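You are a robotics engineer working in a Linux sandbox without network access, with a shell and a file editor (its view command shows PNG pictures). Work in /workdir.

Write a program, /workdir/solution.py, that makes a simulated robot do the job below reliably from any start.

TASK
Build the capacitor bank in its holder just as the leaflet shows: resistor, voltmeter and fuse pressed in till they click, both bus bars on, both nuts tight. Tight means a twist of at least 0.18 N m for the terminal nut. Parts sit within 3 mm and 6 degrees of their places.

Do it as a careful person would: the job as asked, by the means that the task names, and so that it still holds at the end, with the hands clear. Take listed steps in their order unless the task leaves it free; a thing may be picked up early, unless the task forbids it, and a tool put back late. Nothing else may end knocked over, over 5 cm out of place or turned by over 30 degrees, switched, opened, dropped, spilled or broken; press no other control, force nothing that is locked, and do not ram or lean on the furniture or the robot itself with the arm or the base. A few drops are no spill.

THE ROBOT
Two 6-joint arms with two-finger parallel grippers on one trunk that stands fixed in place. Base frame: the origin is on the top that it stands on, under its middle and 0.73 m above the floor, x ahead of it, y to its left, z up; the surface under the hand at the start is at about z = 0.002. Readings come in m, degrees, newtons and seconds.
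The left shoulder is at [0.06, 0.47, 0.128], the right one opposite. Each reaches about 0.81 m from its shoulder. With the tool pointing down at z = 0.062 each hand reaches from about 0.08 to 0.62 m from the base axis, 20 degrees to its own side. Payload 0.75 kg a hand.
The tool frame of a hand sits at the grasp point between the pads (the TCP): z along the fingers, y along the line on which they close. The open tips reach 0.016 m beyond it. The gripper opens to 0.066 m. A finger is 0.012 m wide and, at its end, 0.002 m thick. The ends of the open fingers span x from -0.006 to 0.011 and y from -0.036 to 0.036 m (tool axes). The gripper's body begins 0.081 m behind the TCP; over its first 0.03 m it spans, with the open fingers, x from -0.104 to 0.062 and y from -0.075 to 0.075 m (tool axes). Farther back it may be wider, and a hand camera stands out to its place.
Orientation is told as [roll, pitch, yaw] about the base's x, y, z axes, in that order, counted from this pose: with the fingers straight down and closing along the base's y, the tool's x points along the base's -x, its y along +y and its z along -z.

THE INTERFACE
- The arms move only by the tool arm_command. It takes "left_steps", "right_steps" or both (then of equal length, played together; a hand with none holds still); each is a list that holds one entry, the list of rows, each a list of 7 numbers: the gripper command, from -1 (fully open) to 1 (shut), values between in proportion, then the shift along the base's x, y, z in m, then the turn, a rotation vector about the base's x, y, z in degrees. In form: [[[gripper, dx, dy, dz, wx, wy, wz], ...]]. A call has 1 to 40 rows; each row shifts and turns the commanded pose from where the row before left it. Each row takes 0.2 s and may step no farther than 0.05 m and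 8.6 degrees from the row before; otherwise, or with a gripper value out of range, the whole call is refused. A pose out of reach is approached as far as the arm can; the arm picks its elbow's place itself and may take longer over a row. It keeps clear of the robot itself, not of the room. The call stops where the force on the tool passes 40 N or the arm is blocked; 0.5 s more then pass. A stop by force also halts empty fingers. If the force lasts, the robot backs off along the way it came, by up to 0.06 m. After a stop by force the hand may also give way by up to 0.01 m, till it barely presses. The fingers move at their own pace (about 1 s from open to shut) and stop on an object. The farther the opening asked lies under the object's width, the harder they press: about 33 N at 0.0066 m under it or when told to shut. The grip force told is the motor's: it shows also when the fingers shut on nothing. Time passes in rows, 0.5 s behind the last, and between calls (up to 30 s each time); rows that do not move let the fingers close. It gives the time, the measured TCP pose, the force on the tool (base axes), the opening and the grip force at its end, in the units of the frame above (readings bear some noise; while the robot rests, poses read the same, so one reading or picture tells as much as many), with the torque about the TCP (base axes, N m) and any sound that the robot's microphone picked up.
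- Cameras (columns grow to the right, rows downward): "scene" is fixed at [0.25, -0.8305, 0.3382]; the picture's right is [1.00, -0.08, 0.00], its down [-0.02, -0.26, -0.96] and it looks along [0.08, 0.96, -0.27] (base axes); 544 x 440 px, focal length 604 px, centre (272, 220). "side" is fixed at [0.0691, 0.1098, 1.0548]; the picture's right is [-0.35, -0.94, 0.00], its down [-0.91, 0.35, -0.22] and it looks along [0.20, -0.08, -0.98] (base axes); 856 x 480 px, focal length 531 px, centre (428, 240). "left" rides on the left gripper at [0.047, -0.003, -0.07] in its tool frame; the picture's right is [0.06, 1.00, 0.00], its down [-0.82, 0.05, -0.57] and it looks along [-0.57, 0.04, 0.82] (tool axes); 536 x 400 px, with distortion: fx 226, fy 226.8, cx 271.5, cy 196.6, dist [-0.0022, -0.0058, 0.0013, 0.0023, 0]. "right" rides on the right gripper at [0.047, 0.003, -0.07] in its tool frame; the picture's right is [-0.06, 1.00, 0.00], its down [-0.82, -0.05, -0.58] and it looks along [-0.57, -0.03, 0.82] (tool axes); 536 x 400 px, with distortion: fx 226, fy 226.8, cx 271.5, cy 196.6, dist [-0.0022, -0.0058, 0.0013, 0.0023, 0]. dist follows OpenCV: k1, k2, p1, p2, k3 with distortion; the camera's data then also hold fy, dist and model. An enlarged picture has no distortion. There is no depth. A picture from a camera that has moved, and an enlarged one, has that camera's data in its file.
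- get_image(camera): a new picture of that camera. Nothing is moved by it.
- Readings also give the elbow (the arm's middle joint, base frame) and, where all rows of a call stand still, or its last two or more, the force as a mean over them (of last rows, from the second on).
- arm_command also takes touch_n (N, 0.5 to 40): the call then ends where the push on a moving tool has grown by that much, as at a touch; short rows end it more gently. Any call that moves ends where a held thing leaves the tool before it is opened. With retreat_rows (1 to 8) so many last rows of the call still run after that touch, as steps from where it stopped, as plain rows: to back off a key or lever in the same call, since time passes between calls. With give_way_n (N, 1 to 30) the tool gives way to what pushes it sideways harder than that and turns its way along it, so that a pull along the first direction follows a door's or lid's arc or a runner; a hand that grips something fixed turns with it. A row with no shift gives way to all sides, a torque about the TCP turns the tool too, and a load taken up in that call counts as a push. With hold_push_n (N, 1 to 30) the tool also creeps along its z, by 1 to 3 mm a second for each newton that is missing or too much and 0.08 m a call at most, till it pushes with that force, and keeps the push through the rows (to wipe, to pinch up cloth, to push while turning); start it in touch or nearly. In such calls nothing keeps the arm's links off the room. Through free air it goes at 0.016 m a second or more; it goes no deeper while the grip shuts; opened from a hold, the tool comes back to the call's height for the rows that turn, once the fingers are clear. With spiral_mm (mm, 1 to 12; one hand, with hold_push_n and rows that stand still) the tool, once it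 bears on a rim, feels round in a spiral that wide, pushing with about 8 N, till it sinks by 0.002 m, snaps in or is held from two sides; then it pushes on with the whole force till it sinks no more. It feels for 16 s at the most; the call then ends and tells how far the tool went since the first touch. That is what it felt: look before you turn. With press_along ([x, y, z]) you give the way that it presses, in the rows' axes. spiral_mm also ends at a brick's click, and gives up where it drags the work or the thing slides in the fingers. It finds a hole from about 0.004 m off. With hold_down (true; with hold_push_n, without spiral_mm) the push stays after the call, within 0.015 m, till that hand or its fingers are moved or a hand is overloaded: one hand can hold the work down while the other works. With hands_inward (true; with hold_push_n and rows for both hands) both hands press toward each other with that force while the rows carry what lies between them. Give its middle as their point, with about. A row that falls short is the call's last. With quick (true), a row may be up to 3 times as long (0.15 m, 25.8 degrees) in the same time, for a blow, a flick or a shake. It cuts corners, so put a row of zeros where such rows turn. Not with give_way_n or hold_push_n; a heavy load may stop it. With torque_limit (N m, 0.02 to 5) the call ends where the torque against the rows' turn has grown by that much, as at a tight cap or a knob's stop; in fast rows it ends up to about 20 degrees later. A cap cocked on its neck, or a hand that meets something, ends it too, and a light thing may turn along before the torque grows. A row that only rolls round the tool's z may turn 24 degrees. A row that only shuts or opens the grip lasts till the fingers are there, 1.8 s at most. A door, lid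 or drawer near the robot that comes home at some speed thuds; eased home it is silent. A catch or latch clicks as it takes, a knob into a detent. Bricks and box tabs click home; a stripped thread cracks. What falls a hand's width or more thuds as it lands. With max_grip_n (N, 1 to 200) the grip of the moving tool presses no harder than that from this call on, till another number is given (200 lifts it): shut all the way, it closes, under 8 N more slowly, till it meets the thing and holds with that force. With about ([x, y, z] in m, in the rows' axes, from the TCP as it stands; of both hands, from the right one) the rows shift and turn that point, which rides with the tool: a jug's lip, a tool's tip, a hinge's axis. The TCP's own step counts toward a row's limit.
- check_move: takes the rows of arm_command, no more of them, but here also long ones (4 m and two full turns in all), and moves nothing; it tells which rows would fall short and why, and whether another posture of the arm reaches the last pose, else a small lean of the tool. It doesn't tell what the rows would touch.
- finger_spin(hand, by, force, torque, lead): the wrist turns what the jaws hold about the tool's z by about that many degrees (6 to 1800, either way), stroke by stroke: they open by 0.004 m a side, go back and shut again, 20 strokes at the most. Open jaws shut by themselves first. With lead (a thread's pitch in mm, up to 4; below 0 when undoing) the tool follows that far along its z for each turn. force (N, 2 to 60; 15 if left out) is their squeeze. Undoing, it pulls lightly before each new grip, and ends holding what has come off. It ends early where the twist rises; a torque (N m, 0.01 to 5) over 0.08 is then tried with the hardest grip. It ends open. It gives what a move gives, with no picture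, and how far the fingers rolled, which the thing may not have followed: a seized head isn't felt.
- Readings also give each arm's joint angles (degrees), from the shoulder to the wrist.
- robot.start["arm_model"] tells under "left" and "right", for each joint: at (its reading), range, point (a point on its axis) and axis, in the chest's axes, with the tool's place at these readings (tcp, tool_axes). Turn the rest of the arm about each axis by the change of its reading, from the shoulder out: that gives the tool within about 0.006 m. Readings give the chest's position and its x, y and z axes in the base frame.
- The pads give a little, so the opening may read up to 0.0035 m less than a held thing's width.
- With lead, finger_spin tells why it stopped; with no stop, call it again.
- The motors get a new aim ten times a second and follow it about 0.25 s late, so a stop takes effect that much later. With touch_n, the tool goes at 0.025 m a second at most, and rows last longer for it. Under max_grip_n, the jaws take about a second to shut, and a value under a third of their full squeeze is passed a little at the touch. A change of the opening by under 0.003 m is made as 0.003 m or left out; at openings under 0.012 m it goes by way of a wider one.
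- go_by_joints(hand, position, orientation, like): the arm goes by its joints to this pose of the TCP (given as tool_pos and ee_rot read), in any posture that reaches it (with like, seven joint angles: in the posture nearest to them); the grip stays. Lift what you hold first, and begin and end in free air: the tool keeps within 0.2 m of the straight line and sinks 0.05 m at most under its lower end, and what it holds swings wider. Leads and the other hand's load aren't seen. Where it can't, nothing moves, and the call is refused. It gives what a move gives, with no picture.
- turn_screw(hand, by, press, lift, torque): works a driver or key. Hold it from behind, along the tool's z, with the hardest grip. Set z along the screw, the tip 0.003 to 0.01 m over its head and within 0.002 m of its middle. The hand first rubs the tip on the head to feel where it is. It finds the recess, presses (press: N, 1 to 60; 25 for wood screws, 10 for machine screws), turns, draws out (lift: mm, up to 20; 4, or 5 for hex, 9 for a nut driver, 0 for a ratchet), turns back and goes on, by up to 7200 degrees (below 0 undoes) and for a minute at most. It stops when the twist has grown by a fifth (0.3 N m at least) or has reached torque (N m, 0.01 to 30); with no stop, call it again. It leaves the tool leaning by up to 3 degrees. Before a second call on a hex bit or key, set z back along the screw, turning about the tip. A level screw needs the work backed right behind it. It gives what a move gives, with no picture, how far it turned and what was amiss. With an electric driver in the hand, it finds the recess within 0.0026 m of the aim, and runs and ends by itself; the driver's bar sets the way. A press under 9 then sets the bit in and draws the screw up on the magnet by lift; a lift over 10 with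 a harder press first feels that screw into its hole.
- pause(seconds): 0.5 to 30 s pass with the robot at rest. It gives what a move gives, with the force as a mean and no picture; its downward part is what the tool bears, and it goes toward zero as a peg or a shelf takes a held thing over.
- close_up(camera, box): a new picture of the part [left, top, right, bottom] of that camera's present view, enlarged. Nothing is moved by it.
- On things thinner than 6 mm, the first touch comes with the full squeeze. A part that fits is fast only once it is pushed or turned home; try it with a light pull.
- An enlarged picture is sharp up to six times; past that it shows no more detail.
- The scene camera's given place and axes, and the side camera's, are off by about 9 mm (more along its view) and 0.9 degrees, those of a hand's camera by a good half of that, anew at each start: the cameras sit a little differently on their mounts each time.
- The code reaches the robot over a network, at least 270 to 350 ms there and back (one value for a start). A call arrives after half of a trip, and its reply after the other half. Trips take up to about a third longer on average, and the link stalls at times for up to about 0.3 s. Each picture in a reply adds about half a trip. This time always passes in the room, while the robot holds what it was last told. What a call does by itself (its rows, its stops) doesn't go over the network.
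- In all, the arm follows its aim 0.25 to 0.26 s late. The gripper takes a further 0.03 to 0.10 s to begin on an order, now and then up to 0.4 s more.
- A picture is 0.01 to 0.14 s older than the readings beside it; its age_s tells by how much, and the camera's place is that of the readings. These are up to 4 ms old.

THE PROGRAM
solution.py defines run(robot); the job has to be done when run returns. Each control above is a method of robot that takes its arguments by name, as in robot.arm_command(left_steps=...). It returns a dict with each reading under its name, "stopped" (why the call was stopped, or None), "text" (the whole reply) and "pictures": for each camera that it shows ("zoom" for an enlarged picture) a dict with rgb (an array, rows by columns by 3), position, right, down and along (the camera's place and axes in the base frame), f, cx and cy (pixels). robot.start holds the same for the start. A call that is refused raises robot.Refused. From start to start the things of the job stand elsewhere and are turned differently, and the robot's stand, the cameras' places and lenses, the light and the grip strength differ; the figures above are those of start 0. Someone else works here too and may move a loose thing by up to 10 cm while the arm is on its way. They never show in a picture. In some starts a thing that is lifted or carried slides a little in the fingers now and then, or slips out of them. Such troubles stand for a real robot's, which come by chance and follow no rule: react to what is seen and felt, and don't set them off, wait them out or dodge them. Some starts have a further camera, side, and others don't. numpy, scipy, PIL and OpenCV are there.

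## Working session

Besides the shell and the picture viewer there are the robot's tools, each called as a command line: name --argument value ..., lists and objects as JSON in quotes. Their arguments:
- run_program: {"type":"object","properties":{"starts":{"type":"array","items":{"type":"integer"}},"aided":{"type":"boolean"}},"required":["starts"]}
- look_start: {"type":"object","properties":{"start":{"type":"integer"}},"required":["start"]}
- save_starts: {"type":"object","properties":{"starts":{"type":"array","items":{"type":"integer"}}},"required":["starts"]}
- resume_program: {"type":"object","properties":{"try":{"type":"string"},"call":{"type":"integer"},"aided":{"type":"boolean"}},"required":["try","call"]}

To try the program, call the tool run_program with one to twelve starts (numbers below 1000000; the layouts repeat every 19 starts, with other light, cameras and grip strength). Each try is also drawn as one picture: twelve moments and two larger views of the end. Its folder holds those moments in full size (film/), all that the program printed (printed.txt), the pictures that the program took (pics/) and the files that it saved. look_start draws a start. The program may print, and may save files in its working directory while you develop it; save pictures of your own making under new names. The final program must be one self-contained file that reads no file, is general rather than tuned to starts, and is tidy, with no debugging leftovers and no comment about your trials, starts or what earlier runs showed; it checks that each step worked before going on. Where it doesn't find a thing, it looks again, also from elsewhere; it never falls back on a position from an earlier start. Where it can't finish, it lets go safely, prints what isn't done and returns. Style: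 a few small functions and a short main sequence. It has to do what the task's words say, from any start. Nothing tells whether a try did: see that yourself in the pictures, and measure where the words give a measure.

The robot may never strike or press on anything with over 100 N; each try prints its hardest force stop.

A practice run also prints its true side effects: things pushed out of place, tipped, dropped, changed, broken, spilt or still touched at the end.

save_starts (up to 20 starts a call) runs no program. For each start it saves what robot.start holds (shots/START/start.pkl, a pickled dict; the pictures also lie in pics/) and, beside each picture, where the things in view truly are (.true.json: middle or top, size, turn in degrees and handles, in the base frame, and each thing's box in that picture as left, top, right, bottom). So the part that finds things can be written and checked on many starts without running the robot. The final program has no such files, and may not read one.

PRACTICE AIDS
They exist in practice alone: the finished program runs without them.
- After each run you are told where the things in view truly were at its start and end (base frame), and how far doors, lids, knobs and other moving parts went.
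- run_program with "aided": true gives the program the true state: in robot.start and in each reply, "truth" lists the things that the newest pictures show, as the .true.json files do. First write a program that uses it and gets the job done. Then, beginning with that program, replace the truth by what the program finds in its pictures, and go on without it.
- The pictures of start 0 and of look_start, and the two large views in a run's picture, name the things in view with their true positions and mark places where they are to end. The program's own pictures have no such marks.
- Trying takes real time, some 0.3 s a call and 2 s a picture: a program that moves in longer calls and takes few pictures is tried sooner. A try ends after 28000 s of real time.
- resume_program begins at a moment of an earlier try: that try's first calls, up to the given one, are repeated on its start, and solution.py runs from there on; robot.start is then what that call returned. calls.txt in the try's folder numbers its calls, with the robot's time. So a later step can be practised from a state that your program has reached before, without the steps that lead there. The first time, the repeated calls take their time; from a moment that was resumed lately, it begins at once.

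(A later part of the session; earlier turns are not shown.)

```bash
cd /workdir; cat src/s2_fit.py
```

```text
# ---------------------------------------------------------------- fitting shapes to pictures

def features(rgb):
    """Two hue components and a weak brightness: shading and colour casts change them little."""
    r, g, b = np.moveaxis(np.asarray(rgb, np.float32), -1, 0)
    total = r + g + b + 24
    return np.stack([(r - g) / total, ((r + g) / 2 - b) / total, 0.2 * np.log(total)], -1)


def sample(image, pixels):
    grid = np.asarray(pixels, np.float32).reshape(len(pixels), -1, 2)
    return cv2.remap(image, grid, None, cv2.INTER_LINEAR, borderMode=cv2.BORDER_REPLICATE)


def doubled(x, y):
    """A direction as its double angle, so that opposite ones count the same."""
    return np.stack([x * x - y * y, 2 * x * y], -1)


def sharp_edges(rgb):
    """The direction across each sharp edge, whatever its colours; soft shadows give next to nothing."""
    fine, coarse = (cv2.GaussianBlur(rgb.astype(np.float32), (0, 0), sigma) for sigma in (1, 5))
    (fine_y, fine_x), (coarse_y, coarse_x) = (np.gradient(a, axis=(0, 1)) for a in (fine, coarse))
    steep, slow = (fine_x ** 2 + fine_y ** 2).sum(-1), (coarse_x ** 2 + coarse_y ** 2).sum(-1)
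    return doubled(fine_x, fine_y).sum(2) * ((1 - 1.8 * slow / (steep + 1)).clip(0) / (steep + EDGE_FLOOR))[..., None]


EDGE_FLOOR = 25


class View:
    """An undistorted picture and the pose of its camera."""

    def __init__(self, picture, camera):
        self.rgb, self.camera = picture["rgb"], camera
        self.f, self.centre = picture["f"], np.array([picture["cx"], picture["cy"]])
        self.size = np.array(self.rgb.shape[1::-1])
        self.features = features(cv2.GaussianBlur(self.rgb.astype(np.float32), (0, 0), 0.8))
        self.edges = sharp_edges(self.rgb)

    def project(self, points):
        local = carry(inv(self.camera), points)
        return self.f * local[..., :2] / np.maximum(local[..., 2:], 1e-3) + self.centre - PIXEL

    def rays(self, pixels):
        pixels = np.atleast_2d(pixels)
        return np.c_[(pixels + PIXEL - self.centre) / self.f, np.ones(len(pixels))] @ self.camera[:3, :3].T

    def on_level(self, pixels, z):
        rays = self.rays(pixels)
        return self.camera[:3, 3] + rays * (z - self.camera[2, 3]) / np.minimum(rays[:, 2:], -1e-3)

    def inside(self, pixels, margin=2):
        return np.all((pixels >= margin) & (pixels < self.size - margin - 1), axis=-1)

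    def scale(self, point):
        """Pixels to the metre at this point."""
        return self.f / max(carry(inv(self.camera), point)[2], 0.08)

    def cast(self, pixels, scene):
        """Paint, depth and index in the scene of what each pixel should show ("" and -1: the ground)."""
        paints = np.full(len(pixels), "", "U8")
        depths, owners = np.full(len(pixels), np.inf), np.full(len(pixels), -1)
        rays = self.rays(pixels)
        for owner, (shape, T) in enumerate(scene):
            eye, local = carry(inv(T), self.camera[:3, 3]), rays @ T[:3, :3]
            to_camera = inv(self.camera) @ T
            for paint, corners, planes in shape.solids:
                seen = carry(to_camera, corners)
                near = np.arange(len(pixels))
                if seen[:, 2].min() > 1e-3:
                    outline = self.f * seen[:, :2] / seen[:, 2:] + self.centre
                    near = np.flatnonzero(np.all((pixels > outline.min(0) - 2) & (pixels < outline.max(0) + 2), 1))
                if len(near):
                    slope = local[near] @ planes[:, :3].T
                    t = -(planes[:, :3] @ eye + planes[:, 3]) / np.where(slope == 0, 1e-12, slope)
                    enter, leave = np.where(slope < 0, t, 0).max(1), np.where(slope < 0, np.inf, t).min(1)
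                    hit = (enter < leave) & (enter < depths[near])
                    paints[near[hit]], depths[near[hit]], owners[near[hit]] = paint, enter[hit], owner
        return paints, depths, owners


PIXEL, GENERIC = 0.5, 0.3
PAINT_FEATURES = {paint: features(rgb) for paint, rgb in PAINTS.items()}
PAINT_LOOKS = {paint: features([rgb, SHEENS.get(paint, rgb)]) for paint, rgb in PAINTS.items()}


def edge_normals(view, T, points, tangents):
    pixels = view.project(carry(T, points))
    along = view.project(carry(T, points + 1e-4 * tangents)) - pixels
    return pixels, along[:, ::-1] * (1, -1) / np.maximum(norm(along), 1e-9)[:, None]


def outline(view, shape, T, others, most=700):
    """The shape's edge points that part two paints in this view: points, tangents, inner and outer paint."""
    sight = shape.edges[:, :3] - carry(inv(T), view.camera[:3, 3])
    edges = shape.edges[(sight * shape.edges[:, 6:9]).sum(1) * (sight * shape.edges[:, 9:12]).sum(1) < 0]
    edges = edges[view.inside(view.project(carry(T, edges[:, :3])), 4)]
    edges = edges[::len(edges) // (2 * most) + 1]
    points, tangents = edges[:, :3], edges[:, 3:6]
    pixels, normals = edge_normals(view, T, points, tangents)
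    outward = view.project(carry(T, points + 1e-4 * (edges[:, 6:9] + edges[:, 9:12]))) - pixels
    sign = np.sign((outward * normals).sum(1))[:, None]
    probes = np.vstack([pixels + step * sign * normals for step in (-2.5, -0.4, 0.4, 2.5)])
    paints, depths, _ = (a.reshape(4, -1) for a in view.cast(probes, [(shape, T)] + others))
    own = np.array([shape.solids[int(i)][0] for i in edges[:, 12]], "U8")
    depth = carry(inv(view.camera) @ T, points)[:, 2]
    keep = ((paints[0] == own) & (paints[1] == own) & (paints[2] != own) & (paints[2] == paints[3])
            & (paints[2] != "any") & (depths[1] > depth - 0.006) & (depths[2] > depth - 0.001))
    return points[keep], (tangents * sign)[keep], own[keep], paints[2][keep]


def find_edges(view, T, edges, reach):
    """Where the expected step of colour lies across each edge point: offset (px), strength, pixels, normals."""
    points, tangents, inner, outer = edges
    pixels, normals = edge_normals(view, T, points, tangents)
    steps = np.arange(-int(reach) - 2, int(reach) + 3)
    probes = pixels[:, None] + steps[:, None] * normals[:, None]
    profile = sample(view.features, probes)
    change = profile[:, :-2] - profile[:, 2:]
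    behind = np.array([PAINT_FEATURES.get(paint, seen) for paint, seen in zip(outer, profile[:, -1])])
    looks = np.array([PAINT_LOOKS[paint] for paint in inner])
    wanted = looks - behind[:, None]
    wanted[np.isin(inner, ("black", "finger")) & (outer == ""), :, 2] = -0.15
    scores = np.einsum("nsk,nlk->lns", change, wanted / np.maximum(norm(wanted), 0.05)[..., None] ** 2)
    score = np.maximum(scores[0], scores[1] * np.exp(-(norm(profile[:, :-2] - looks[:, 1:]) / 0.15) ** 2))
    sharp = (sample(view.edges, probes[:, 1:-1]) * doubled(*normals.T)[:, None]).sum(-1)
    score = np.maximum(score, GENERIC * sharp)
    peaks = (score[:, 1:-1] >= score[:, :-2]) & (score[:, 1:-1] >= score[:, 2:])
    ranked = np.where(peaks, np.minimum(score[:, 1:-1], 0.5), 0) * np.exp(-0.7 * (steps[2:-2] / reach) ** 2)
    best, rows = ranked.argmax(1) + 1, np.arange(len(points))
    a, b, c = (score[rows, best + k] for k in (-1, 0, 1))
    offset = steps[best + 1] + np.clip(0.5 * (a - c) / np.minimum(a - 2 * b + c, -1e-6), -0.5, 0.5)
    return offset, np.clip((b - 0.06) / 0.12, 0, 1) * (ranked.max(1) > 0), pixels, normals


def seek(view, shape, T, plane, reach, degrees, others):
    """T slid and turned within this plane (its x and y) to where its outline lies best along sharp edges."""
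    points, tangents, _, _ = outline(view, shape, T, others, 100)
    if not len(points):
        return T
    step = max(1.2 * MM, reach / 8)
    lever = norm(carry(inv(plane) @ T, points)[:, :2]).max()
    turns = spin("z", np.linspace(-degrees, degrees, min(2 * int(degrees * DEG * lever / step) + 3, 61)))
    shifts = np.array([pose(shift) for shift in lattice((-reach, -reach, 0), (reach, reach, 0), step)])
    guesses = (plane @ shifts[:, None] @ turns @ inv(plane) @ T).reshape(-1, 4, 4)
    edges = cv2.GaussianBlur(view.edges, (0, 0), max(0.55 * step * view.scale(T[:3, 3]), 1))
    wanted = doubled(*edge_normals(view, T, points, tangents)[1].T)
    return guesses[(sample(edges, view.project(carry(guesses, points))) * wanted).sum((1, 2)).argmax()]


def locate(view, shape, T, plane, reach, degrees, spread, others):
    """The better of the fits from T itself and from the best place around it: its pose and found share."""
    near = fit([view], shape, T, spread, 0.004, others)[:2]
    if near[1] > 0.9:
        return near
    far = fit([view], shape, seek(view, shape, T, plane, reach, degrees, others), spread, 0.003, others)[:2]
    return far if far[1] > near[1] + 0.03 else near


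def fit(views, shape, T, spread, reach, others=(), prior=None):
    """Move a shape onto its edges in the views, searching up to reach (m) away.

    spread: how far (3 x m, 3 x rad, in its own axes) it may lie from the prior pose.
    Returns the pose, the share of its outline that was found, and the information matrix.
    """
    prior, stiffness = T if prior is None else prior, np.diag(1 / np.square(spread))
    scales = [view.scale(T[:3, 3]) for view in views]
    for stage, shrink in enumerate((1, 0.7, 0.45, 0.25, 0.12, 0, 0)):
        if stage in (0, 2, 5):
            outlines = [outline(view, shape, T, list(others)) for view in views]
        found = []
        for view, edges, scale in zip(views, outlines, scales):
            if len(edges[0]):
                span = np.clip(reach * scale * shrink, 3, 60)
                offset, strength, pixels, normals = find_edges(view, T, edges, span)
                found.append((view, edges[0], pixels + offset[:, None] * normals, normals, strength, span))
        if not found:
            return T, 0.0, np.zeros((6, 6))
        for _ in range(3):
            error = twist(inv(prior) @ T)
            information, pull, share = np.zeros((6, 6)), -stiffness @ error, []
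            for view, points, targets, normals, strength, span in found:
                miss = ((targets - view.project(carry(T, points))) * normals).sum(1)
                weight = strength / (1 + (miss / (0.3 * span)) ** 2) ** 2 / (span * 0.7) ** 2
                slopes = edge_slopes(view, T, points, normals)
                information += slopes.T @ (weight[:, None] * slopes)
                pull += slopes.T @ (weight * miss)
                share.append(strength * (np.abs(miss) < 1.5))
            step = np.linalg.solve(information + stiffness, pull)
            T = T @ pose(step[:3], step[3:])
    return T, float(np.concatenate(share).mean()), information


def edge_slopes(view, T, points, normals):
    """How each edge point moves across its edge (px) with a small motion of the shape in its own axes."""
    to_camera = inv(view.camera) @ T
    local = carry(to_camera, points)
    across = np.c_[normals, -(normals * local[:, :2]).sum(1) / local[:, 2]] * (view.f / local[:, 2:])
    across = across @ to_camera[:3, :3]
    return np.c_[across, np.cross(points, across)]
```

```bash
cd /workdir; cat src/s3_kinematics.py src/s4_arm.py src/s5_calibration.py
```

```text
# ---------------------------------------------------------------- the arms' joints (degrees)

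LINKS = [("z", (0, 0, 0)), ("y", (0, 0, 0)), ("y", (0.06, 0, 0.3)), ("z", (0, 0, 0.3)), ("y", (0, 0, 0)),
         ("z", (0, 0, 0.1997))]
LINK_POSES = [pose(shift) for _, shift in LINKS]
WAIST_RANGES = {"left": (-75, 100), "right": (-100, 75)}
OTHER_RANGES = [(-95, 66), (31, 146), (-110, 110), (8, 122), (-165, 165)]


def link_frames(shoulder, joints):
    frames = [pose(shoulder)]
    for k, (axis, _) in enumerate(LINKS):
        frames.append(frames[-1] @ LINK_POSES[k] @ spin(axis, joints[..., k]))
    return frames[1:]


def tool_at(shoulder, joints):
    return link_frames(shoulder, joints)[-1]


def joints_for(shoulder, tool):
    """The joint angles, elbow up, that put the tool there; out of reach the elbow comes out straight."""
    wrist = tool[..., :3, 3] - LINKS[5][1][2] * tool[..., :3, 2] - shoulder
    (offset, _, rise), fore = LINKS[2][1], LINKS[3][1][2]
    upper, crook = np.hypot(offset, rise), np.arctan2(offset, rise)
    bend = np.arccos(np.clip((norm(wrist) ** 2 - upper ** 2 - fore ** 2) / (2 * upper * fore), -1, 1))
    lean = np.arctan2(norm(wrist[..., :2]), wrist[..., 2]) - np.arctan2(np.sin(bend), upper / fore + np.cos(bend))
    waist, lift, elbow = heading(wrist), (lean - crook) / DEG, (bend + crook) / DEG
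    R = spin("y", -lift - elbow) @ spin("z", -waist) @ tool
    return np.stack([waist, lift, elbow, heading(R[..., 2]), np.arccos(np.clip(R[..., 2, 2], -1, 1)) / DEG,
                     heading(R[..., 2, :] * (-1, 1, 1, 1))], -1)


def lag_range(joints):
    """How far the aim of each joint lies from its reading: the sag, less and plus the friction."""
    lift, fore = joints[1] * DEG, (joints[1] + joints[2]) * DEG
    hand = tool_at(np.zeros(3), np.r_[0, joints[1:]])[0, 2]
    sag = -np.array([0, 0.83 * np.sin(lift + 0.2) + 0.66 * np.sin(fore) + 0.26 * hand,
                     0.45 * np.sin(fore) + 0.18 * hand, 0, 0, 0])
    friction = np.array([0.1, 0.1 + 0.45 * abs(sag[1]), 0.27, 0.12, 0.16, 0.1])
    return sag - friction, sag + friction


# ---------------------------------------------------------------- an arm with its gripper and camera

DOWN = np.diag([-1.0, 1, -1, 1])
FULL_OPENING = 0.066


def camera_pose(picture):
    axes = Rotation.from_matrix(np.array([picture["right"], picture["down"], picture["along"]]).T)
    return pose(picture["position"], axes.as_rotvec())


class Arm:
    """Poses and joint angles are the true ones, as far as the calibration (offsets, mount) knows them."""

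    def __init__(self, robot, name):
        self.robot, self.name = robot, name
        self.shoulder = carry(pose(robot.start["chest position"]), robot.start["arm_model"][name]["point"][1])
        self.lens = robot.start["pictures"][name]
        self.offsets, self.grip, self.clicks = np.zeros(6), -1.0, 0
        self.take(robot.start)
        self.mount = inv(self.tool) @ camera_pose(self.lens)

    def take(self, reply, aim=None):
        """Note the readings of a reply. Without a known aim, the joints are taken to rest at their sag."""
        turn = Rotation.from_euler("xyz", reply[self.name + "_ee_rot"], degrees=True).as_rotvec()
        self.read = joints_for(self.shoulder, pose(reply[self.name + "_tool_pos"], turn) @ DOWN)
        self.opening, self.reply = reply[self.name + "_grip_width"], reply
        self.aim = self.read + np.mean(lag_range(self.read), 0) if aim is None else aim
        self.clicks += "snap" in reply["text"]

    @property
    def limits(self):
        return np.array([WAIST_RANGES[self.name]] + OTHER_RANGES).T + self.offsets

    def margins(self, joints):
        return np.minimum(joints - self.limits[0], self.limits[1] - joints)

    @property
    def joints(self):
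        return self.read + self.offsets

    @property
    def tool(self):
        return tool_at(self.shoulder, self.joints)

    def command(self, aims, rest, **options):
        """Lead the joints' aim through these angles, then stand still for some rows."""
        poses = tool_at(self.shoulder, np.vstack([self.aim] + list(aims) + [aims[-1]] * rest))
        rows = np.c_[np.full(len(poses) - 1, self.grip), np.diff(poses[:, :3, 3], axis=0),
                     twist(poses[1:] @ inv(poses[:-1]))[:, 3:] / DEG]
        for first in range(0, len(rows), 40):
            reply = self.robot.arm_command(**{self.name + "_steps": [rows[first:first + 40].tolist()]}, **options)
            if reply["stopped"] or "out of reach" in reply["text"]:
                return self.take(reply)
        self.take(reply, aims[-1])

    def follow(self, path, rest=2, pace=0.04, **options):
        """Move through these joint angles in free air, leading each joint by its sag and friction."""
        here, lag, aims = self.joints, self.aim - self.read, []
        for goal in np.clip(path, *self.limits):
            steps = np.linspace(here, goal, 9)
            poses = tool_at(self.shoulder, steps)
            moves = twist(inv(poses[:-1]) @ poses[1:])
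            rows = int(8 * max(norm(moves[:, :3]).max() / pace, norm(moves[:, 3:]).max() / (7 * DEG))) + 1
            for joints in np.linspace(here, goal, rows + 1)[1:]:
                lag = np.clip(lag + (goal - here) / rows, *lag_range(joints))
                aims.append(joints - self.offsets + lag)
            here = goal
        self.command(aims, rest, **options)
        self.aim = self.read + np.clip(self.aim - self.read, *lag_range(self.read))
        return not self.reply["stopped"]

    def correction(self, joints, target, points):
        """The change of elbow and wrist that brings these points of the tool to where the target pose has them.

        Waist and shoulder stay, since they start with a jerk.
        """
        def miss(angles):
            tool = tool_at(self.shoulder, angles)
            gaps = (carry(tool, points) - carry(target, points)) * (1, 1, 0.5) / np.sqrt(len(points))
            return np.r_[gaps.ravel() / MM, 0.3 * twist(inv(target) @ tool)[3:] / DEG]

        error = miss(joints)
        slopes = np.array([(miss(joints + 0.1 * step) - error) / 0.1 for step in np.eye(6)[2:]]).T
        return np.r_[0, 0, np.linalg.lstsq(slopes, -error, rcond=None)[0]]

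    def poised(self, target, points, height):
        """The joint angles this high over the target from which elbow and wrist alone can reach it."""
        joints = self.reachable(target)
        for _ in range(2):
            joints = joints + self.correction(joints, raised(target, height), points)
        return joints

    def relax(self, joints=slice(None)):
        """Take the load off these joints, so that they rest in the middle of their friction."""
        aim = self.aim.copy()
        aim[joints] = (self.read + np.mean(lag_range(self.read), 0))[joints]
        self.command([aim], 0)

    def trim(self, target, points):
        """A short step toward the target; returns by how much the points stayed higher than meant."""
        step = 0.85 * self.correction(self.joints, target, points)
        meant = carry(tool_at(self.shoulder, self.joints + step), points)[:, 2].mean()
        self.command(np.linspace(self.aim, self.aim + step, int(abs(step).max() / 0.8) + 2)[1:], 1)
        return carry(self.tool, points)[:, 2].mean() - meant

    def miss(self, target, points):
        """How far these points of the tool lie beside (at most) and over (at most) their places."""
        gaps = carry(self.tool, points) - carry(target, points)
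        return norm(gaps[:, :2]).max(), gaps[:, 2].mean()

    def roll(self, angle, pace, rest=1, **options):
        """Turn the last joint alone, by this many degrees a row."""
        step = np.eye(6)[5] * (angle - self.joints[5])
        self.command(np.linspace(self.aim, self.aim + step, int(abs(step[5]) / pace) + 2)[1:], rest, **options)

    def open_to(self, opening):
        """Choose the opening for the next moves."""
        self.grip = float(np.clip(1 - 2 * opening / FULL_OPENING, -1, 1))
        return opening

    def set_opening(self, opening):
        self.open_to(opening)
        self.command([self.aim], 1)

    def view(self, points=None):
        """A picture, enlarged around these points of the room if any are given."""
        size = np.array(self.lens["rgb"].shape[1::-1])
        middle, scale = size / 2, 1.0
        if points is not None:
            local = carry(inv(self.tool @ self.mount), points)
            pixels = self.lens["f"] * local[:, :2] / np.maximum(local[:, 2:], 0.02) + (self.lens["cx"], self.lens["cy"])
            low, high = np.clip([pixels.min(0), pixels.max(0)], 0, size)
            scale = np.clip(((high - low + 16) / size).max(), 0.2, 1)
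            middle = np.clip((low + high) / 2, scale * size / 2, size - scale * size / 2)
        corners = np.r_[middle - scale * size / 2, middle + scale * size / 2].round().astype(int)
        reply = self.robot.close_up(camera=self.name, box=corners.tolist())
        return View(reply["pictures"]["zoom"], self.tool @ self.mount)

    def fingers(self):
        return finger_shape(self.opening / MM, 1.5), self.tool

    def reachable(self, tool):
        """Joint angles for this pose, leaning the tool about its grasp point as far as the reach demands."""
        outward = tool[:3, 3] - self.shoulder
        axis = np.cross(tool[:3, 2], outward)
        for lean in np.arange(0, 60, 0.5):
            turn = pose(turn=axis / norm(axis) * lean * DEG)
            joints = joints_for(self.shoulder, pose(tool[:3, 3]) @ turn @ pose(-tool[:3, 3]) @ tool)
            if joints[2] >= self.limits[0, 2] and joints[4] <= self.limits[1, 4]:
                break
        return joints.clip(*self.limits)


# ---------------------------------------------------------------- finding the holder and calibrating the arms on it

class Trouble(Exception):
    """A step that could not be done."""


def aimed(arm, point, distance, outward=0, sideways=0, roll=0):
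    """The joint angles from which the hand's camera sees the point, with the tool leaning and rolled so."""
    bearing = flat(*point, heading(point - arm.shoulder))
    return arm.reachable(bearing @ spin("y", -outward) @ spin("x", sideways) @ spin("z", roll) @ DOWN
                         @ pose((-0.02, 0, -distance)))


PARKING = np.array([0.26, 0, 0.17])


def is_parked(arm):
    return norm(arm.tool[:3, 3] - arm.shoulder - PARKING) < 0.05


def park(arm):
    """Take the hand up and out of the other one's way."""
    if not is_parked(arm):
        arm.follow([arm.reachable(raised(arm.tool, max(0.2 - arm.tool[2, 3], 0))),
                    arm.reachable(pose(arm.shoulder + PARKING) @ DOWN)], 0)


def from_above(view, height, step):
    """The view laid out on a level: its features, which cells it sees, and the cells' places."""
    xs, ys = np.arange(-0.06, 0.66, step), np.arange(-0.62, 0.62, step)
    places = np.stack(np.broadcast_arrays(xs[:, None], ys[None], height), -1)
    pixels = view.project(places)
    return sample(view.features, pixels), view.inside(pixels).astype(np.float32), places


def find_holder(view, others):
    """The holder's pose and found share, from where the pattern of its plate and sockets matches best."""
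    def contrast(light, seen):
        fine, coarse = (cv2.GaussianBlur(light * seen, (0, 0), s) / (cv2.GaussianBlur(seen, (0, 0), s) + 1e-3)
                        for s in (1.5, 7))
        return np.tanh((fine - coarse) / 0.06) * seen

    colours, seen, places = from_above(view, PLATE_TOP, 2 * MM)
    picture, guesses = contrast(colours[..., 2], seen), []
    cells = np.stack(np.meshgrid(*[np.arange(-180, 181, 2)] * 2, 0, indexing="ij"), -1)[:, :, 0]
    for yaw in range(-130, -49, 4):
        x, y, _ = np.moveaxis(carry(spin("z", -yaw), cells), -1, 0)
        pattern = np.where((abs(x) < 155) & (y > -82) & (y < 38), 0.12, 0).astype(np.float32)
        pattern[np.hypot(x - 85, y - FRONT_ROW) < 13] = -0.12
        for middle, length, width in ((-85, 29, 11.5), (0, 28, 17)):
            pattern[abs(np.maximum(abs(x - middle) - length, abs(y - FRONT_ROW) - width) + 2.5) < 2.5] = -0.12
        pattern = contrast(pattern, np.ones_like(pattern))
        match = cv2.filter2D(picture, -1, pattern / np.sum(pattern ** 2), borderType=cv2.BORDER_CONSTANT)
        guesses.append((match.max(), *places.reshape(-1, 3)[match.argmax()], yaw))
    return max((fit_holder(view, flat(*guess[1:]), others) for guess in sorted(guesses)[-4:]), key=lambda f: f[1])


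def fit_holder(view, guess, others):
    spread = [0.03] * 3 + [0.1] * 3
    return fit([view], HOLDER, fit([view], HOLDER, guess, spread, 0.015, others)[0], spread, 0.005, others)


def sighting(view, T, information):
    """A fitted pose as the camera saw it, and the matrix that scales its errors to their spread."""
    spread = np.linalg.inv(information + 0.01 * np.eye(6)) + np.diag(np.repeat([0.2 * MM, 0.12 * DEG], 3) ** 2)
    return inv(view.camera) @ T, np.linalg.cholesky(np.linalg.inv(spread)).T


def adjust(arms, told, holder, sightings):
    """Set the arms' joint offsets and camera mounts to what explains the sightings; returns the holder's pose."""
    spread = np.r_[np.tile([1.2, 0.8, 0.8, 2.5, 1.2, 3] + [4 * MM] * 3 + [0.4 * DEG] * 3, 2), 0.05, 0.05, 10]

    def apply(x):
        for arm, mount, own in zip(arms, told, (x * spread)[:24].reshape(2, 12)):
            arm.offsets, arm.mount = own[:6], pose(own[6:9], own[9:]) @ mount
        dx, dy, turn = (x * spread)[24:]
        return flat(holder[0, 3] + dx, holder[1, 3] + dy, PLATE_TOP, heading(holder[:, 0]) + turn)

    def errors(x):
        place, misses = apply(x), []
        for arm, read, seen, scale in sightings:
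            chain = np.eye(4) if read is None else inv(place) @ tool_at(arm.shoulder, read + arm.offsets)
            misses.append(scale @ twist(chain @ arm.mount @ seen))
        return np.concatenate(misses + [x])

    return apply(least_squares(errors, np.zeros(27), loss="soft_l1", f_scale=2, max_nfev=30).x)


def calibrate(arms):
    """Show the holder to each hand's camera from many sides; returns the holder's pose."""
    told, sightings, holder = [arm.mount for arm in arms], [], None
    looks = [(30, 0.24, 10, 0, 60), (30, 0.18, 10, 0, 140), (80, 0.17, 0, 0, 90), (70, 0.17, 15, 25, 30),
             (-30, 0.18, 35, 0, -20), (60, 0.16, 10, -25, -80), (50, 0.15, 5, 0, -140), (110, 0.15, 0, 0, -60),
             (60, 0.26, 40, 0, 0)]
    for arm in arms:
        views, side = [], np.sign(arm.shoulder[1])
        for y, x in itertools.product((0.03, 0.15), (0.35, 0.25, 0.45)):
            if holder is None:
                arm.follow([aimed(arm, np.array([x, side * y, 0]), 0.28, 10, 0, side * 55)])
                found, share, _ = find_holder(arm.view(), [arm.fingers()])
                holder = found if share > 0.5 else None
        if holder is None:
            raise Trouble("the holder was not found")
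        for along, distance, outward, sideways, roll in looks:
            point = carry(holder, (-side * along * MM, -0.025, 0))
            arm.follow([aimed(arm, point, distance, outward, side * sideways, side * roll)])
            views.append(view := arm.view())
            found, share, information = fit_holder(view, holder, [arm.fingers()])
            if share < 0.6:
                found, share, information = find_holder(view, [arm.fingers()])
            if share >= 0.6:
                sightings.append((arm, arm.read, *sighting(view, found, information)))
                holder = adjust(arms, told, holder, sightings)
        if sum(seen[0] is arm for seen in sightings) < 5:
            raise Trouble("the holder could not be seen well enough")
        for view in views:
            view.camera = arm.mount
        found, share, information = fit(views, finger_shape(arm.opening / MM), np.eye(4),
                                        [2 * MM] * 3 + [0.2 * DEG] * 3, 0.005)
        if share > 0.6:
            sightings.append((arm, None, *sighting(views[0], found, information)))
            holder = adjust(arms, told, holder, sightings)
        park(arm)
    return holder
```

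```bash
cd /workdir; cat src/s6_bench.py src/s7_planner.py
```

```text
# ---------------------------------------------------------------- the parts, their places and what stands in the way

PAD_TIP = np.array([3.3, 0, 16.7]) * MM
ROUND = range(0, 360, 15)
UPRIGHT, ON_SIDE, ABOUT_FACE = np.eye(4), spin("x", 90), spin("z", 180)


class Kind:
    """A kind of part. Lengths are given in mm.

    pinches: (point, frame whose y is the closing line, width); passes: how far the fingertips may pass the point;
    places: (x, y, z, yaw) in the holder; entry: how deep it goes into or onto its place.
    """

    def __init__(self, name, pinches, passes, places, entry, flips, rests=(UPRIGHT,), any_yaw=False, pad=PAD_TIP):
        self.name, self.shape, self.entry, self.any_yaw = name, SHAPES[name], entry * MM, any_yaw
        self.places = [flat(x * MM, y * MM, z * MM, yaw) for x, y, z, yaw in places]
        self.rests = [raised(rest, -carry(rest, self.shape.corners)[:, 2].min()) for rest in rests]
        options = [(pose(np.array(point) * MM) @ frame @ spin("y", pitch) @ DOWN @ pose((0, 0, depth * MM) - pad),
                    width * MM, 1 - depth / max(passes))
                   for (point, frame, width), pitch, depth in itertools.product(pinches, range(-180, 180, 10), passes)]
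        options = [option for option in options if any(from_the_top(rest @ option[0]) for rest in rests)]
        self.grasps, self.widths, self.shallow = map(np.array, zip(*options))
        low, high = self.shape.corners.min(0), self.shape.corners.max(0)
        self.middle, self.size = (low + high) / 2, high - low
        self.bounds, self.foot = lattice(low, high, 0.03), lattice(low, high * (1, 1, 0) + low * (0, 0, 1), 0.3)
        self.lookalikes = pose(self.middle * (1, 0, 1)) @ np.array([UPRIGHT, *flips]) @ pose(-self.middle * (1, 0, 1))
        self.paint, self.is_long = self.shape.solids[0][0], self.size[0] > 0.1
        self.level = 0.004 if self.is_long else carry(self.rests[-1], self.middle)[2] + 0.003


def from_the_top(tools):
    """Whether a hand comes from above and closes along the level."""
    return (tools[..., 2, 2] < -0.48) & (np.abs(tools[..., 2, 1]) < 0.2)


def around(point, widths, frame=UPRIGHT):
    return [(point, frame @ spin("z", yaw), width) for yaw, width in widths.items()]


BAR_PINCHES = around((-27, 0, 16), {0: 12, 90: 28, 180: 12, 270: 28})
KINDS = {kind.name: kind for kind in [
    Kind("resistor", around((0, 0, 14.5), {0: 15, 90: 50, 180: 15, 270: 50})
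         + around((0, 0, 11), {0: 22, 180: 22}, ON_SIDE), (0.5, 3, 5), [(-85, FRONT_ROW, 0, 0)], 6.7,
         [spin(axis, 180) for axis in "xyz"], (UPRIGHT, ON_SIDE)),
    Kind("voltmeter", around((0, 0, 15), {0: 26, 90: 48, 180: 26, 270: 48}), (3, 5.5), [(0, FRONT_ROW, 0, 0)], 6.7,
         [ABOUT_FACE]),
    Kind("fuse", around((0, 0, 21), dict.fromkeys(ROUND, 18)), (2.5, 6), [(85, FRONT_ROW, 0, 0)], 11.8,
         [spin("x", 180)], (UPRIGHT, ON_SIDE), any_yaw=True),
    Kind("can", around((0, 0, 42), dict.fromkeys(ROUND, 40)), (8,), [(x, 0, 0, 0) for x in RINGS], 14,
         spin("z", range(10, 360, 10))),
    Kind("black bar", BAR_PINCHES, (7,), [(-27, -10, 63.3, 0)], 11.7, [ABOUT_FACE]),
    Kind("red bar", BAR_PINCHES, (7,), [(27, 10, 63.3, 180)], 11.7, [ABOUT_FACE]),
    Kind("nut", around((0, 0, 11.5), dict.fromkeys(ROUND, 27.5)), (6,), [(*at, 66.3, 0) for at in POSTS.values()],
         8.7, [], any_yaw=True, pad=PAD_TIP * (0, 1, 1)),
]}


def levelled(T):
    """The pose turned the least about its origin so that one of its axes is upright."""
    axis = np.abs(T[2, :3]).argmax()
    up = T[:3, axis] * np.sign(T[2, axis])
    return pose(T[:3, 3]) @ pose(turn=np.cross(up, (0, 0, 1))) @ pose(-T[:3, 3]) @ T


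class Part:
    """pose: where it last stood; held: its pose in the tool's frame, while in a hand; place: the one it fills."""

    def __init__(self, kind, T):
        self.kind, self.pose, self.held, self.place = kind, T, None, None

    @property
    def middle(self):
        return carry(self.pose, self.kind.middle)

    @property
    def bottom(self):
        return carry(self.pose, self.kind.shape.corners)[:, 2].min()


def hand_points(opening):
    """Points on the fingers, then on the gripper's rail, camera, bracket and wrist, in the tool's frame."""
    finger = [(x, y, 16.7 - back) for back in (0, 8, 17, 27, 39, 51)
              for x in (-3 - 0.45 * back, 3.3, 9.6 + 0.32 * back) for y in (0, 2.5 + 0.42 * back)]
    finger = np.array(finger) * MM + (0, opening / 2, 0)
    return np.vstack([finger, finger * (1, -1, 1), HAND_BODY])


HAND_BODY = np.vstack([lattice((-24, -75, -68), (24, 75, -68), 30), lattice((42, -10, -64), (55, 10, -64), 20),
                       lattice((63, -10, -76), (63, 10, -76), 20), lattice((-96, -24, -86), (-56, 24, -86), 25),
                       lattice((-106, -24, -106), (-106, 24, -106), 25),
                       lattice((-40, -40, -220), (40, 40, -140), 80)]) * MM


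def distances(points, block):
    """How far the points lie outside a block: (pose, half size, whether it is round about its z)."""
    T, half, is_round = block
    over = np.abs(carry(inv(T), points)) - half
    if is_round:
        over = np.stack([norm(over[..., :2] + half[:2]) - half[0], over[..., 2]], -1)
    return norm(np.maximum(over, 0)) + np.minimum(over.max(-1), 0)


def slab(foot, low, high):
    """The room of a leaflet whose foot runs along y at this x and which leans back."""
    middle = pose((foot, (low + high) / 2, 0)) @ spin("y", 28) @ pose((0.1, 0, 0.1))
    return middle, np.array([0.1, (high - low) / 2, 0.21]), False


class Bench:
    """What is known of the table: the holder, the parts, and the room that belongs to other things."""

    def __init__(self, arms, holder):
        self.arms, self.holder, self.parts = arms, holder, []
        self.lost, self.failed_looks = None, []

    def missing(self):
        return [kind for kind in KINDS.values() if sum(part.kind is kind for part in self.parts) < len(kind.places)]

    def loose(self, kind):
        return [part for part in self.parts if part.kind is kind and part.place is None]

    def forget(self, part):
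        self.parts.remove(part)
        self.lost = part.middle

    def scene(self, without=None):
        return [(HOLDER, self.holder)] + [(p.kind.shape, p.pose) for p in self.parts if p is not without]

    def obstacles(self, without=None):
        y, low, high = self.holder[1, 3], -0.8, 0.8
        for depth, beside, _ in (point for part in self.parts for point in carry(part.pose, part.kind.bounds)):
            if depth > LEAFLET_FOOT + 0.015 and abs(beside - y) > 0.15:
                low, high = (low, min(high, beside - 0.04)) if beside > y else (max(low, beside + 0.04), high)
        fixed = [slab(LEAFLET_FOOT, low, high), slab(0.39, y + 0.42, 1), slab(LEAFLET_FOOT, -1, y - 0.38),
                 (pose((0.3, y + 0.75, 0)), np.array([0.3, 0.25, 0.1]), False),
                 (pose((0.4, y - 0.63, 0)), np.array([0.2, 0.25, 0.04]), False),
                 (np.eye(4), np.array([0.055, 0.055, 1]), True)]
        fixed += [(pose((0.06, side * 0.47, 0)), np.array([0.095, 0.095, 0.17]), True) for side in (-1, 1)]
        return fixed + [(T @ pose(middle), half, is_round) for shape, T in self.scene(without)
                        for middle, half, is_round in shape.blocks]

    def free_places(self, kind):
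        taken = [part.place for part in self.parts if part.kind is kind]
        return [k for k in range(len(kind.places)) if k not in taken]


LEAFLET_FOOT = 0.515


def clearance(points, obstacles, floor=-1.0, most=0.04):
    """The least distance of each set of points (last but one axis) from the obstacles that rise above the floor."""
    least = np.full(points.shape[:-1], most)
    cloud = points.reshape(-1, 3)
    low, high = cloud.min(0), cloud.max(0)
    for block in obstacles:
        T, half, _ = block
        extent = np.abs(T[:3, :3]) @ half
        if T[2, 3] + extent[2] > floor + MM and np.all(np.abs(T[:3, 3] - (low + high) / 2) < extent + (high - low) / 2 + most):
            near = np.all(np.abs(points - T[:3, 3]) < extent + most, axis=-1)
            least[near] = np.minimum(least[near], distances(points[near], block))
    return least.min(-1)


# ---------------------------------------------------------------- choosing arms, grasps and stops on the way

def approach_opening(width):
    return np.minimum(width + 0.016, FULL_OPENING)


def grasp_costs(arms, kind, T, floor, obstacles, fitting):
    """For each arm and grasp, how awkward it is to hold a part at this pose; fitting: it is being put in its place."""
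    tools = T @ kind.grasps
    lean = np.arccos(np.clip(-tools[:, 2, 2], -1, 1)) / DEG
    costs = np.full((len(arms), len(tools)), np.inf)
    usable = from_the_top(tools) & (lean < (3 if fitting and kind.name == "nut" else 90))
    for width in np.unique(kind.widths[usable]):
        chosen = np.flatnonzero(usable & (kind.widths == width))
        points = carry(tools[chosen], hand_points(width + 0.008 if fitting else approach_opening(width)))
        heights = points[..., 2] - floor
        cost = 5 * np.exp(-clearance(points, obstacles, floor) / (4 * MM)) + 0.5 * kind.shallow[chosen]
        cost += (lean[chosen] / (25 if fitting else 45)) ** 2 + 0.3 * (width > 0.045)
        cost += (2 + 2 * fitting) * (kind.is_long and width > 0.02)
        cost += np.exp((1.5 * MM - heights.min(1).clip(-0.01)) / (0.5 * MM))
        cost += np.exp((0.012 - heights[:, -len(HAND_BODY):].min(1)) / 0.005)
        for own, arm in zip(costs, arms):
            joints = joints_for(arm.shoulder, raised(tools[chosen], 0.025))
            margins = arm.margins(joints) / (2.5, 5, 7, 8, 4, 8)
            margins[:, 4] = np.minimum(margins[:, 4], (joints[:, 4] - 20) / 10)
            own[chosen] = 3 * (fitting and kind.name == "nut") * (joints[:, 5] > -30)
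            own[chosen] += np.where(margins.min(1) > 0.4, cost + 2 * np.exp(-margins.clip(0)).sum(1), np.inf)
    return costs


def stops(bench, kind, obstacles):
    """Roomy poses on the table between the arms at which a part can be set down to be taken anew."""
    mat_edge = bench.holder[0, 3] - 0.166
    for x, y in itertools.product((0.15, 0.245), (-0.1, 0, 0.1)):
        spots = lattice((x - 0.03, y - 0.04, 0), (x + 0.03, y + 0.04, 0), 0.011)
        dislike = 0.2 * norm(spots - (x, y, 0)) + 0.02 * (np.abs(spots[:, 0] - mat_edge) < 0.02)
        for turned in resting(kind, np.zeros(3), np.arange(0, 360, 30), kind.rests[:2]):
            room = clearance(spots[:, None] + carry(turned, kind.bounds), obstacles, 0.002, 0.03)
            best = np.argmax(room - dislike)
            if room[best] > 0.01:
                yield pose(spots[best]) @ turned


STOP_COST = 1.5
Move = collections.namedtuple("Move", "cost part arm grasp width goal place")


def plan(bench, part):
    """The first move of the easiest way to bring the part to a free place; place is None for a stop on the table."""
    arms, kind, obstacles = bench.arms, part.kind, bench.obstacles(part)
    goals = [(bench.holder @ kind.places[k] @ spin("z", yaw), k) for k in bench.free_places(kind)
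             for yaw in (ROUND if kind.any_yaw else [0])]
    taking = grasp_costs(arms, kind, part.pose, part.bottom, obstacles, False)
    totals = np.array([grasp_costs(arms, kind, T, T[2, 3] + 0.0067 * (kind.name != "nut"), obstacles, True)
                       for T, _ in goals])
    if (taking + totals).min() > STOP_COST + 1:
        places = list(stops(bench, kind, obstacles))
        costs = np.array([grasp_costs(arms, kind, T, 0, obstacles, False) for T in places]).reshape(-1, *taking.shape)
        direct = onward = totals.min(0)
        for _ in range(3):
            via = costs + (costs + onward).min((1, 2), keepdims=True) + STOP_COST
            onward = np.minimum(direct, via.min(0, initial=np.inf))
        goals, totals = goals + [(T, None) for T in places], np.concatenate([totals, via])
    totals = totals + taking
    goal, arm, grasp = np.unravel_index(totals.argmin(), totals.shape)
    return Move(totals.min(), part, arms[arm], kind.grasps[grasp], kind.widths[grasp], *goals[goal])
```

```bash
cd /workdir; cat src/s8_finder.py
```

```text
# ---------------------------------------------------------------- finding the parts

ON_TABLE = [4 * MM] * 3 + [2.5 * DEG] * 3


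def evidence(colours, paint):
    """How much each colour looks like this paint."""
    if paint == "black":
        return -colours[..., 2] - 0.5 * norm(colours[..., :2])
    a, b = PAINT_FEATURES[paint][:2] / norm(PAINT_FEATURES[paint][:2])
    return colours[..., :2] @ (a, b) - 1.5 * np.abs(colours[..., :2] @ (-b, a))


def uncovered(view, scene):
    """Which pixels show none of the known things, the holder's plate and rings apart."""
    mask = np.ones(view.rgb.shape[:2], np.uint8)
    for shape, T in scene:
        for paint, corners, _ in shape.solids:
            if paint not in ("plate", "wall", "rim"):
                cv2.fillConvexPoly(mask, cv2.convexHull(view.project(carry(T, corners)).astype(np.int32)), 0)
    return cv2.erode(mask, np.ones((5, 5), np.uint8))


def spots(view, kind, scene, allowed, most):
    """Where on the table patches of the part's paint and size stand out: (point, yaws to try)."""
    step = 2 * MM
    colours, seen, places = from_above(view, kind.level, step)
    seen *= cv2.remap(uncovered(view, scene), view.project(places).astype(np.float32), None, cv2.INTER_NEAREST)
    length, width = kind.size[:2] / step
    like = np.where(seen > 0, evidence(colours, kind.paint), -1).astype(np.float32)
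    like = cv2.morphologyEx(like, cv2.MORPH_CLOSE, np.ones((int(0.8 * width) | 1,) * 2, np.uint8))
    like = cv2.morphologyEx(like + 2 - 2 * seen, cv2.MORPH_TOPHAT, np.ones((int(width + 16) | 1,) * 2, np.uint8))
    like = 0.15 * np.tanh(like / 0.15) * seen
    best, turns = np.zeros_like(like), np.zeros_like(like)
    cells = np.stack(np.meshgrid(*[np.arange(-int(length / 2) - 4, int(length / 2) + 5)] * 2, 0, indexing="ij"), -1)
    for yaw in range(0, 180, 3) if kind.is_long else [0]:
        x, y, _ = np.abs(np.moveaxis(carry(spin("z", -yaw), cells[:, :, 0]), -1, 0))
        core = (x < length / 2) & (y < width / 2) if kind.is_long else np.hypot(x, y) < (length + width) / 4
        flank = cv2.dilate(core.astype(np.uint8), np.ones((7, 7), np.uint8)) > core
        match = cv2.filter2D(like, -1, core / core.sum() - 0.5 * flank / flank.sum(), borderType=cv2.BORDER_CONSTANT)
        best, turns = np.maximum(best, match), np.where(match > best, yaw, turns)
    steep = view.camera[2, 3] > 0.7 * norm(places[..., :2] - view.camera[:2, 3])
    best *= allowed(places) & steep
    for _ in range(most):
        cell = np.unravel_index(best.argmax(), best.shape)
        if best[cell] > 0.02:
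            yield places[cell], turns[cell] + np.array([0, 180]) if kind.is_long else np.array(ROUND)
        best[norm(places - places[cell]) < 0.012 + kind.size[0] / 2] = 0


def likest(view, kind, guesses, scene, reach):
    """Of these poses, each shifted by up to reach (m), the one that explains the colours best, and its correlation."""
    corners = [view.project(carry(T, kind.shape.corners)) for T in guesses]
    middle = carry(guesses[0], kind.middle)
    per_mm = view.scale(middle) * MM
    cell = max(1, per_mm * (1.5 if kind.is_long or kind.name == "can" else 0.7))
    low = np.min(corners, (0, 1)) - 7 * per_mm
    mask = np.zeros((((np.max(corners, (0, 1)) + 7 * per_mm - low) / cell).astype(int) + 1)[::-1], np.uint8)
    cv2.fillConvexPoly(mask, cv2.convexHull(((np.vstack(corners) - low) / cell).astype(np.int32)), 1)
    mask = cv2.dilate(mask, np.ones((int(10 * per_mm / cell) | 1,) * 2, np.uint8))
    pixels = np.argwhere(mask)[:, ::-1] * cell + low
    inside = view.inside(pixels)
    free = uncovered(view, scene)[tuple(pixels[inside].astype(int).T[::-1])] > 0
    if free.sum() < 0.5 * len(pixels):
        return guesses[0], 0.0
    pixels = pixels[inside][free]
    steps = np.arange(-round(reach / MM * per_mm / cell), round(reach / MM * per_mm / cell) + 1) * cell
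    shifts = np.array(list(itertools.product(steps, steps)))
    seen = sample(view.features, pixels + shifts[:, None])
    paints = np.array([view.cast(pixels, [(kind.shape, T)])[0] for T in guesses])
    drawn = np.tile(np.median(seen[len(shifts) // 2][(paints == "").mean(0) > 0.5], 0), paints.shape + (1,))
    for paint in {solid[0] for solid in kind.shape.solids}:
        drawn[paints == paint] = PAINT_FEATURES[paint]
    seen, drawn = ((a - a.mean(1, keepdims=True)).reshape(len(a), -1) for a in (seen, drawn))
    match = (drawn @ seen.T) / (norm(drawn)[:, None] * norm(seen) + 1e-9)
    guess, shift = np.unravel_index(match.argmax(), match.shape)
    moved = view.on_level(view.project(middle) + shifts[shift], middle[2])[0]
    return pose(moved - middle) @ guesses[guess], match.max()


def resting(kind, point, yaws, rests):
    """The poses of a part that rests on the table with its middle over this point."""
    poses = np.array([spin("z", yaw) @ rest for rest in rests
                      for yaw in (yaws[:1] if kind.any_yaw and abs(rest[2, 2]) > 0.9 else yaws)])
    poses[:, :3, 3] += np.c_[point[:2] - carry(poses, kind.middle)[:, :2], np.full(len(poses), MM)]
    return poses


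def recognise(view, kind, point, yaws, scene):
    """The pose of a part of this kind near the point, its correlation and the found share of its outline."""
    T, match = likest(view, kind, resting(kind, point, yaws, kind.rests), scene, 0.005 + 0.2 * min(kind.size[0], 0.05))
    T, share, _ = fit([view], kind.shape, T, ON_TABLE, 0.004, scene)
    return T, match, share


def viewpoint(bench, kind, T):
    """An arm and its joint angles for a clear, slanting look at a part; long parts are seen from their side."""
    middle, tilts = carry(T, kind.middle), np.array([-35, -20, 0, 35])
    backs = np.array([pose((-0.015, 0, -0.125 / np.cos(tilt * DEG))) for tilt in tilts])
    tools = (pose(middle) @ spin("z", ROUND)[:, None] @ spin("y", tilts) @ DOWN @ backs).reshape(-1, 4, 4)
    eyes = carry(tools, bench.arms[0].mount[:3, 3])
    sights = (eyes - middle) / norm(eyes - middle)[:, None]
    cost = np.abs(np.arccos(sights[:, 2]) - 0.35)
    if kind.is_long or kind.name == "resistor":
        cost = 5 * (0.45 - np.abs(np.cross(sights, T[:3, 0])[:, 2])).clip(0) - np.abs(tools[:, :3, 1] @ T[:3, 0])
    obstacles = bench.obstacles()
    cost += 2 * np.exp(-clearance(middle + sights[:, None] * np.arange(0.02, 0.12, 0.01)[:, None], obstacles) / 0.01)
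    cost += 10 * np.exp(-clearance(carry(tools, hand_points(FULL_OPENING)), obstacles) / 0.008)
    cost += sum(np.exp(-norm(eyes - eye) / 0.04) for eye in bench.failed_looks)
    options = []
    for arm in bench.arms:
        joints = joints_for(arm.shoulder, tools)
        effort = np.abs(joints - arm.joints).max(1) / 300 + 0.3 * is_parked(arm)
        options += zip(np.where(arm.margins(joints).min(1) > 0, cost + effort, np.inf), [arm] * len(tools), joints)
    return min(options, key=lambda option: option[0])


def examine(bench, kind, T):
    """Take a close look at what may be a part, and note it if it is one."""
    cost, arm, joints = viewpoint(bench, kind, T)
    if cost > 8:
        return
    travel(bench, arm, joints, hand_points(arm.open_to(FULL_OPENING)))
    middle, scene = carry(T, kind.middle), bench.scene() + [arm.fingers()]
    view = arm.view(None if kind.is_long else middle + lattice(*[[side * (0.012 + kind.size.max() / 2)] * 3 for side in (-1, 1)], 1))
    near = spots(view, kind, scene, lambda p: norm(p - middle) < 0.13, 1) if kind.is_long else [(middle, np.array(ROUND))]
    for point, yaws in near:
        T, _, _ = recognise(view, kind, point, yaws, scene)
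        T, match = likest(view, kind, T @ kind.lookalikes, scene, 0.001)
        T, share, _ = fit([view], kind.shape, T, ON_TABLE, 0.003, scene)
        if share > 0.65 and match > 0.45:
            return bench.parts.append(Part(kind, T))
    bench.failed_looks.append(view.camera[:3, 3])


def glimpses(bench, arm, joints, wide):
    """What looks like the missing parts in a picture from there: (score, kind, pose)."""
    def allowed(places):
        x, y = places[..., 0], places[..., 1] - bench.holder[1, 3]
        return (x > 0.03) & (x < np.where(np.abs(y) < 0.11, LEAFLET_FOOT, 0.6)) & (wide | (y > -0.37) & (y < 0.45))

    travel(bench, arm, joints, hand_points(arm.open_to(FULL_OPENING)))
    view, scene, found = arm.view(), bench.scene() + [arm.fingers()], []
    for kind in bench.missing():
        for point, yaws in spots(view, kind, scene, allowed, 2 + len(kind.places)):
            T, match, share = recognise(view, kind, point, yaws, scene)
            found.append((match + share, kind, T))
    return found


def searches(bench):
    """Rounds of looks: first around the place where a part was lost, then over the whole table in several ways."""
    def over(x, y, roll=0):
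        arm = bench.arms[int(y < 0)]
        return arm, arm.reachable(flat(x, y, 0.27, roll) @ DOWN)

    if bench.lost is not None:
        arm = bench.arms[int(bench.lost[1] < 0)]
        yield [(arm, aimed(arm, bench.lost * (1, 1, 0), 0.27, 0, 0, roll)) for roll in (-45, 45)]
    for rows in (((0.11, 0.2), (0.28, 0.2), (0.44, 0.18)), ((0.44, 0.3), (0.36, 0.06), (0.2, 0.08), (0.22, 0.36))):
        yield [over(x, side * y) for side in (1, -1) for x, y in rows[::side]]
    yield [over(x, side * y, -side * 90) for side in (1, -1) for x in (0.18, 0.4) for y in (0.04, 0.2, 0.38)]


def find_parts(bench):
    """Look till every part is known, or every way of looking has been tried."""
    for count, looks in enumerate(searches(bench)):
        if not bench.missing():
            break
        found = [glimpse for arm, joints in looks for glimpse in glimpses(bench, arm, joints, count != 0 or bench.lost is not None)]
        tried = []
        for score, kind, T in sorted(found, key=lambda f: (f[0] < 1.25, -f[1].size.max(), -f[0])):
            middle = carry(T, kind.middle)
            known = [distances(middle, (p.pose @ pose(p.kind.middle), p.kind.size / 2, False)) < 0.003 for p in bench.parts]
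            known += [other is kind and norm(middle - point) < 0.015 for other, point in tried]
            if score > 0.9 and kind in bench.missing() and not any(known):
                examine(bench, kind, T)
                tried.append((kind, middle))
    bench.lost = None
```

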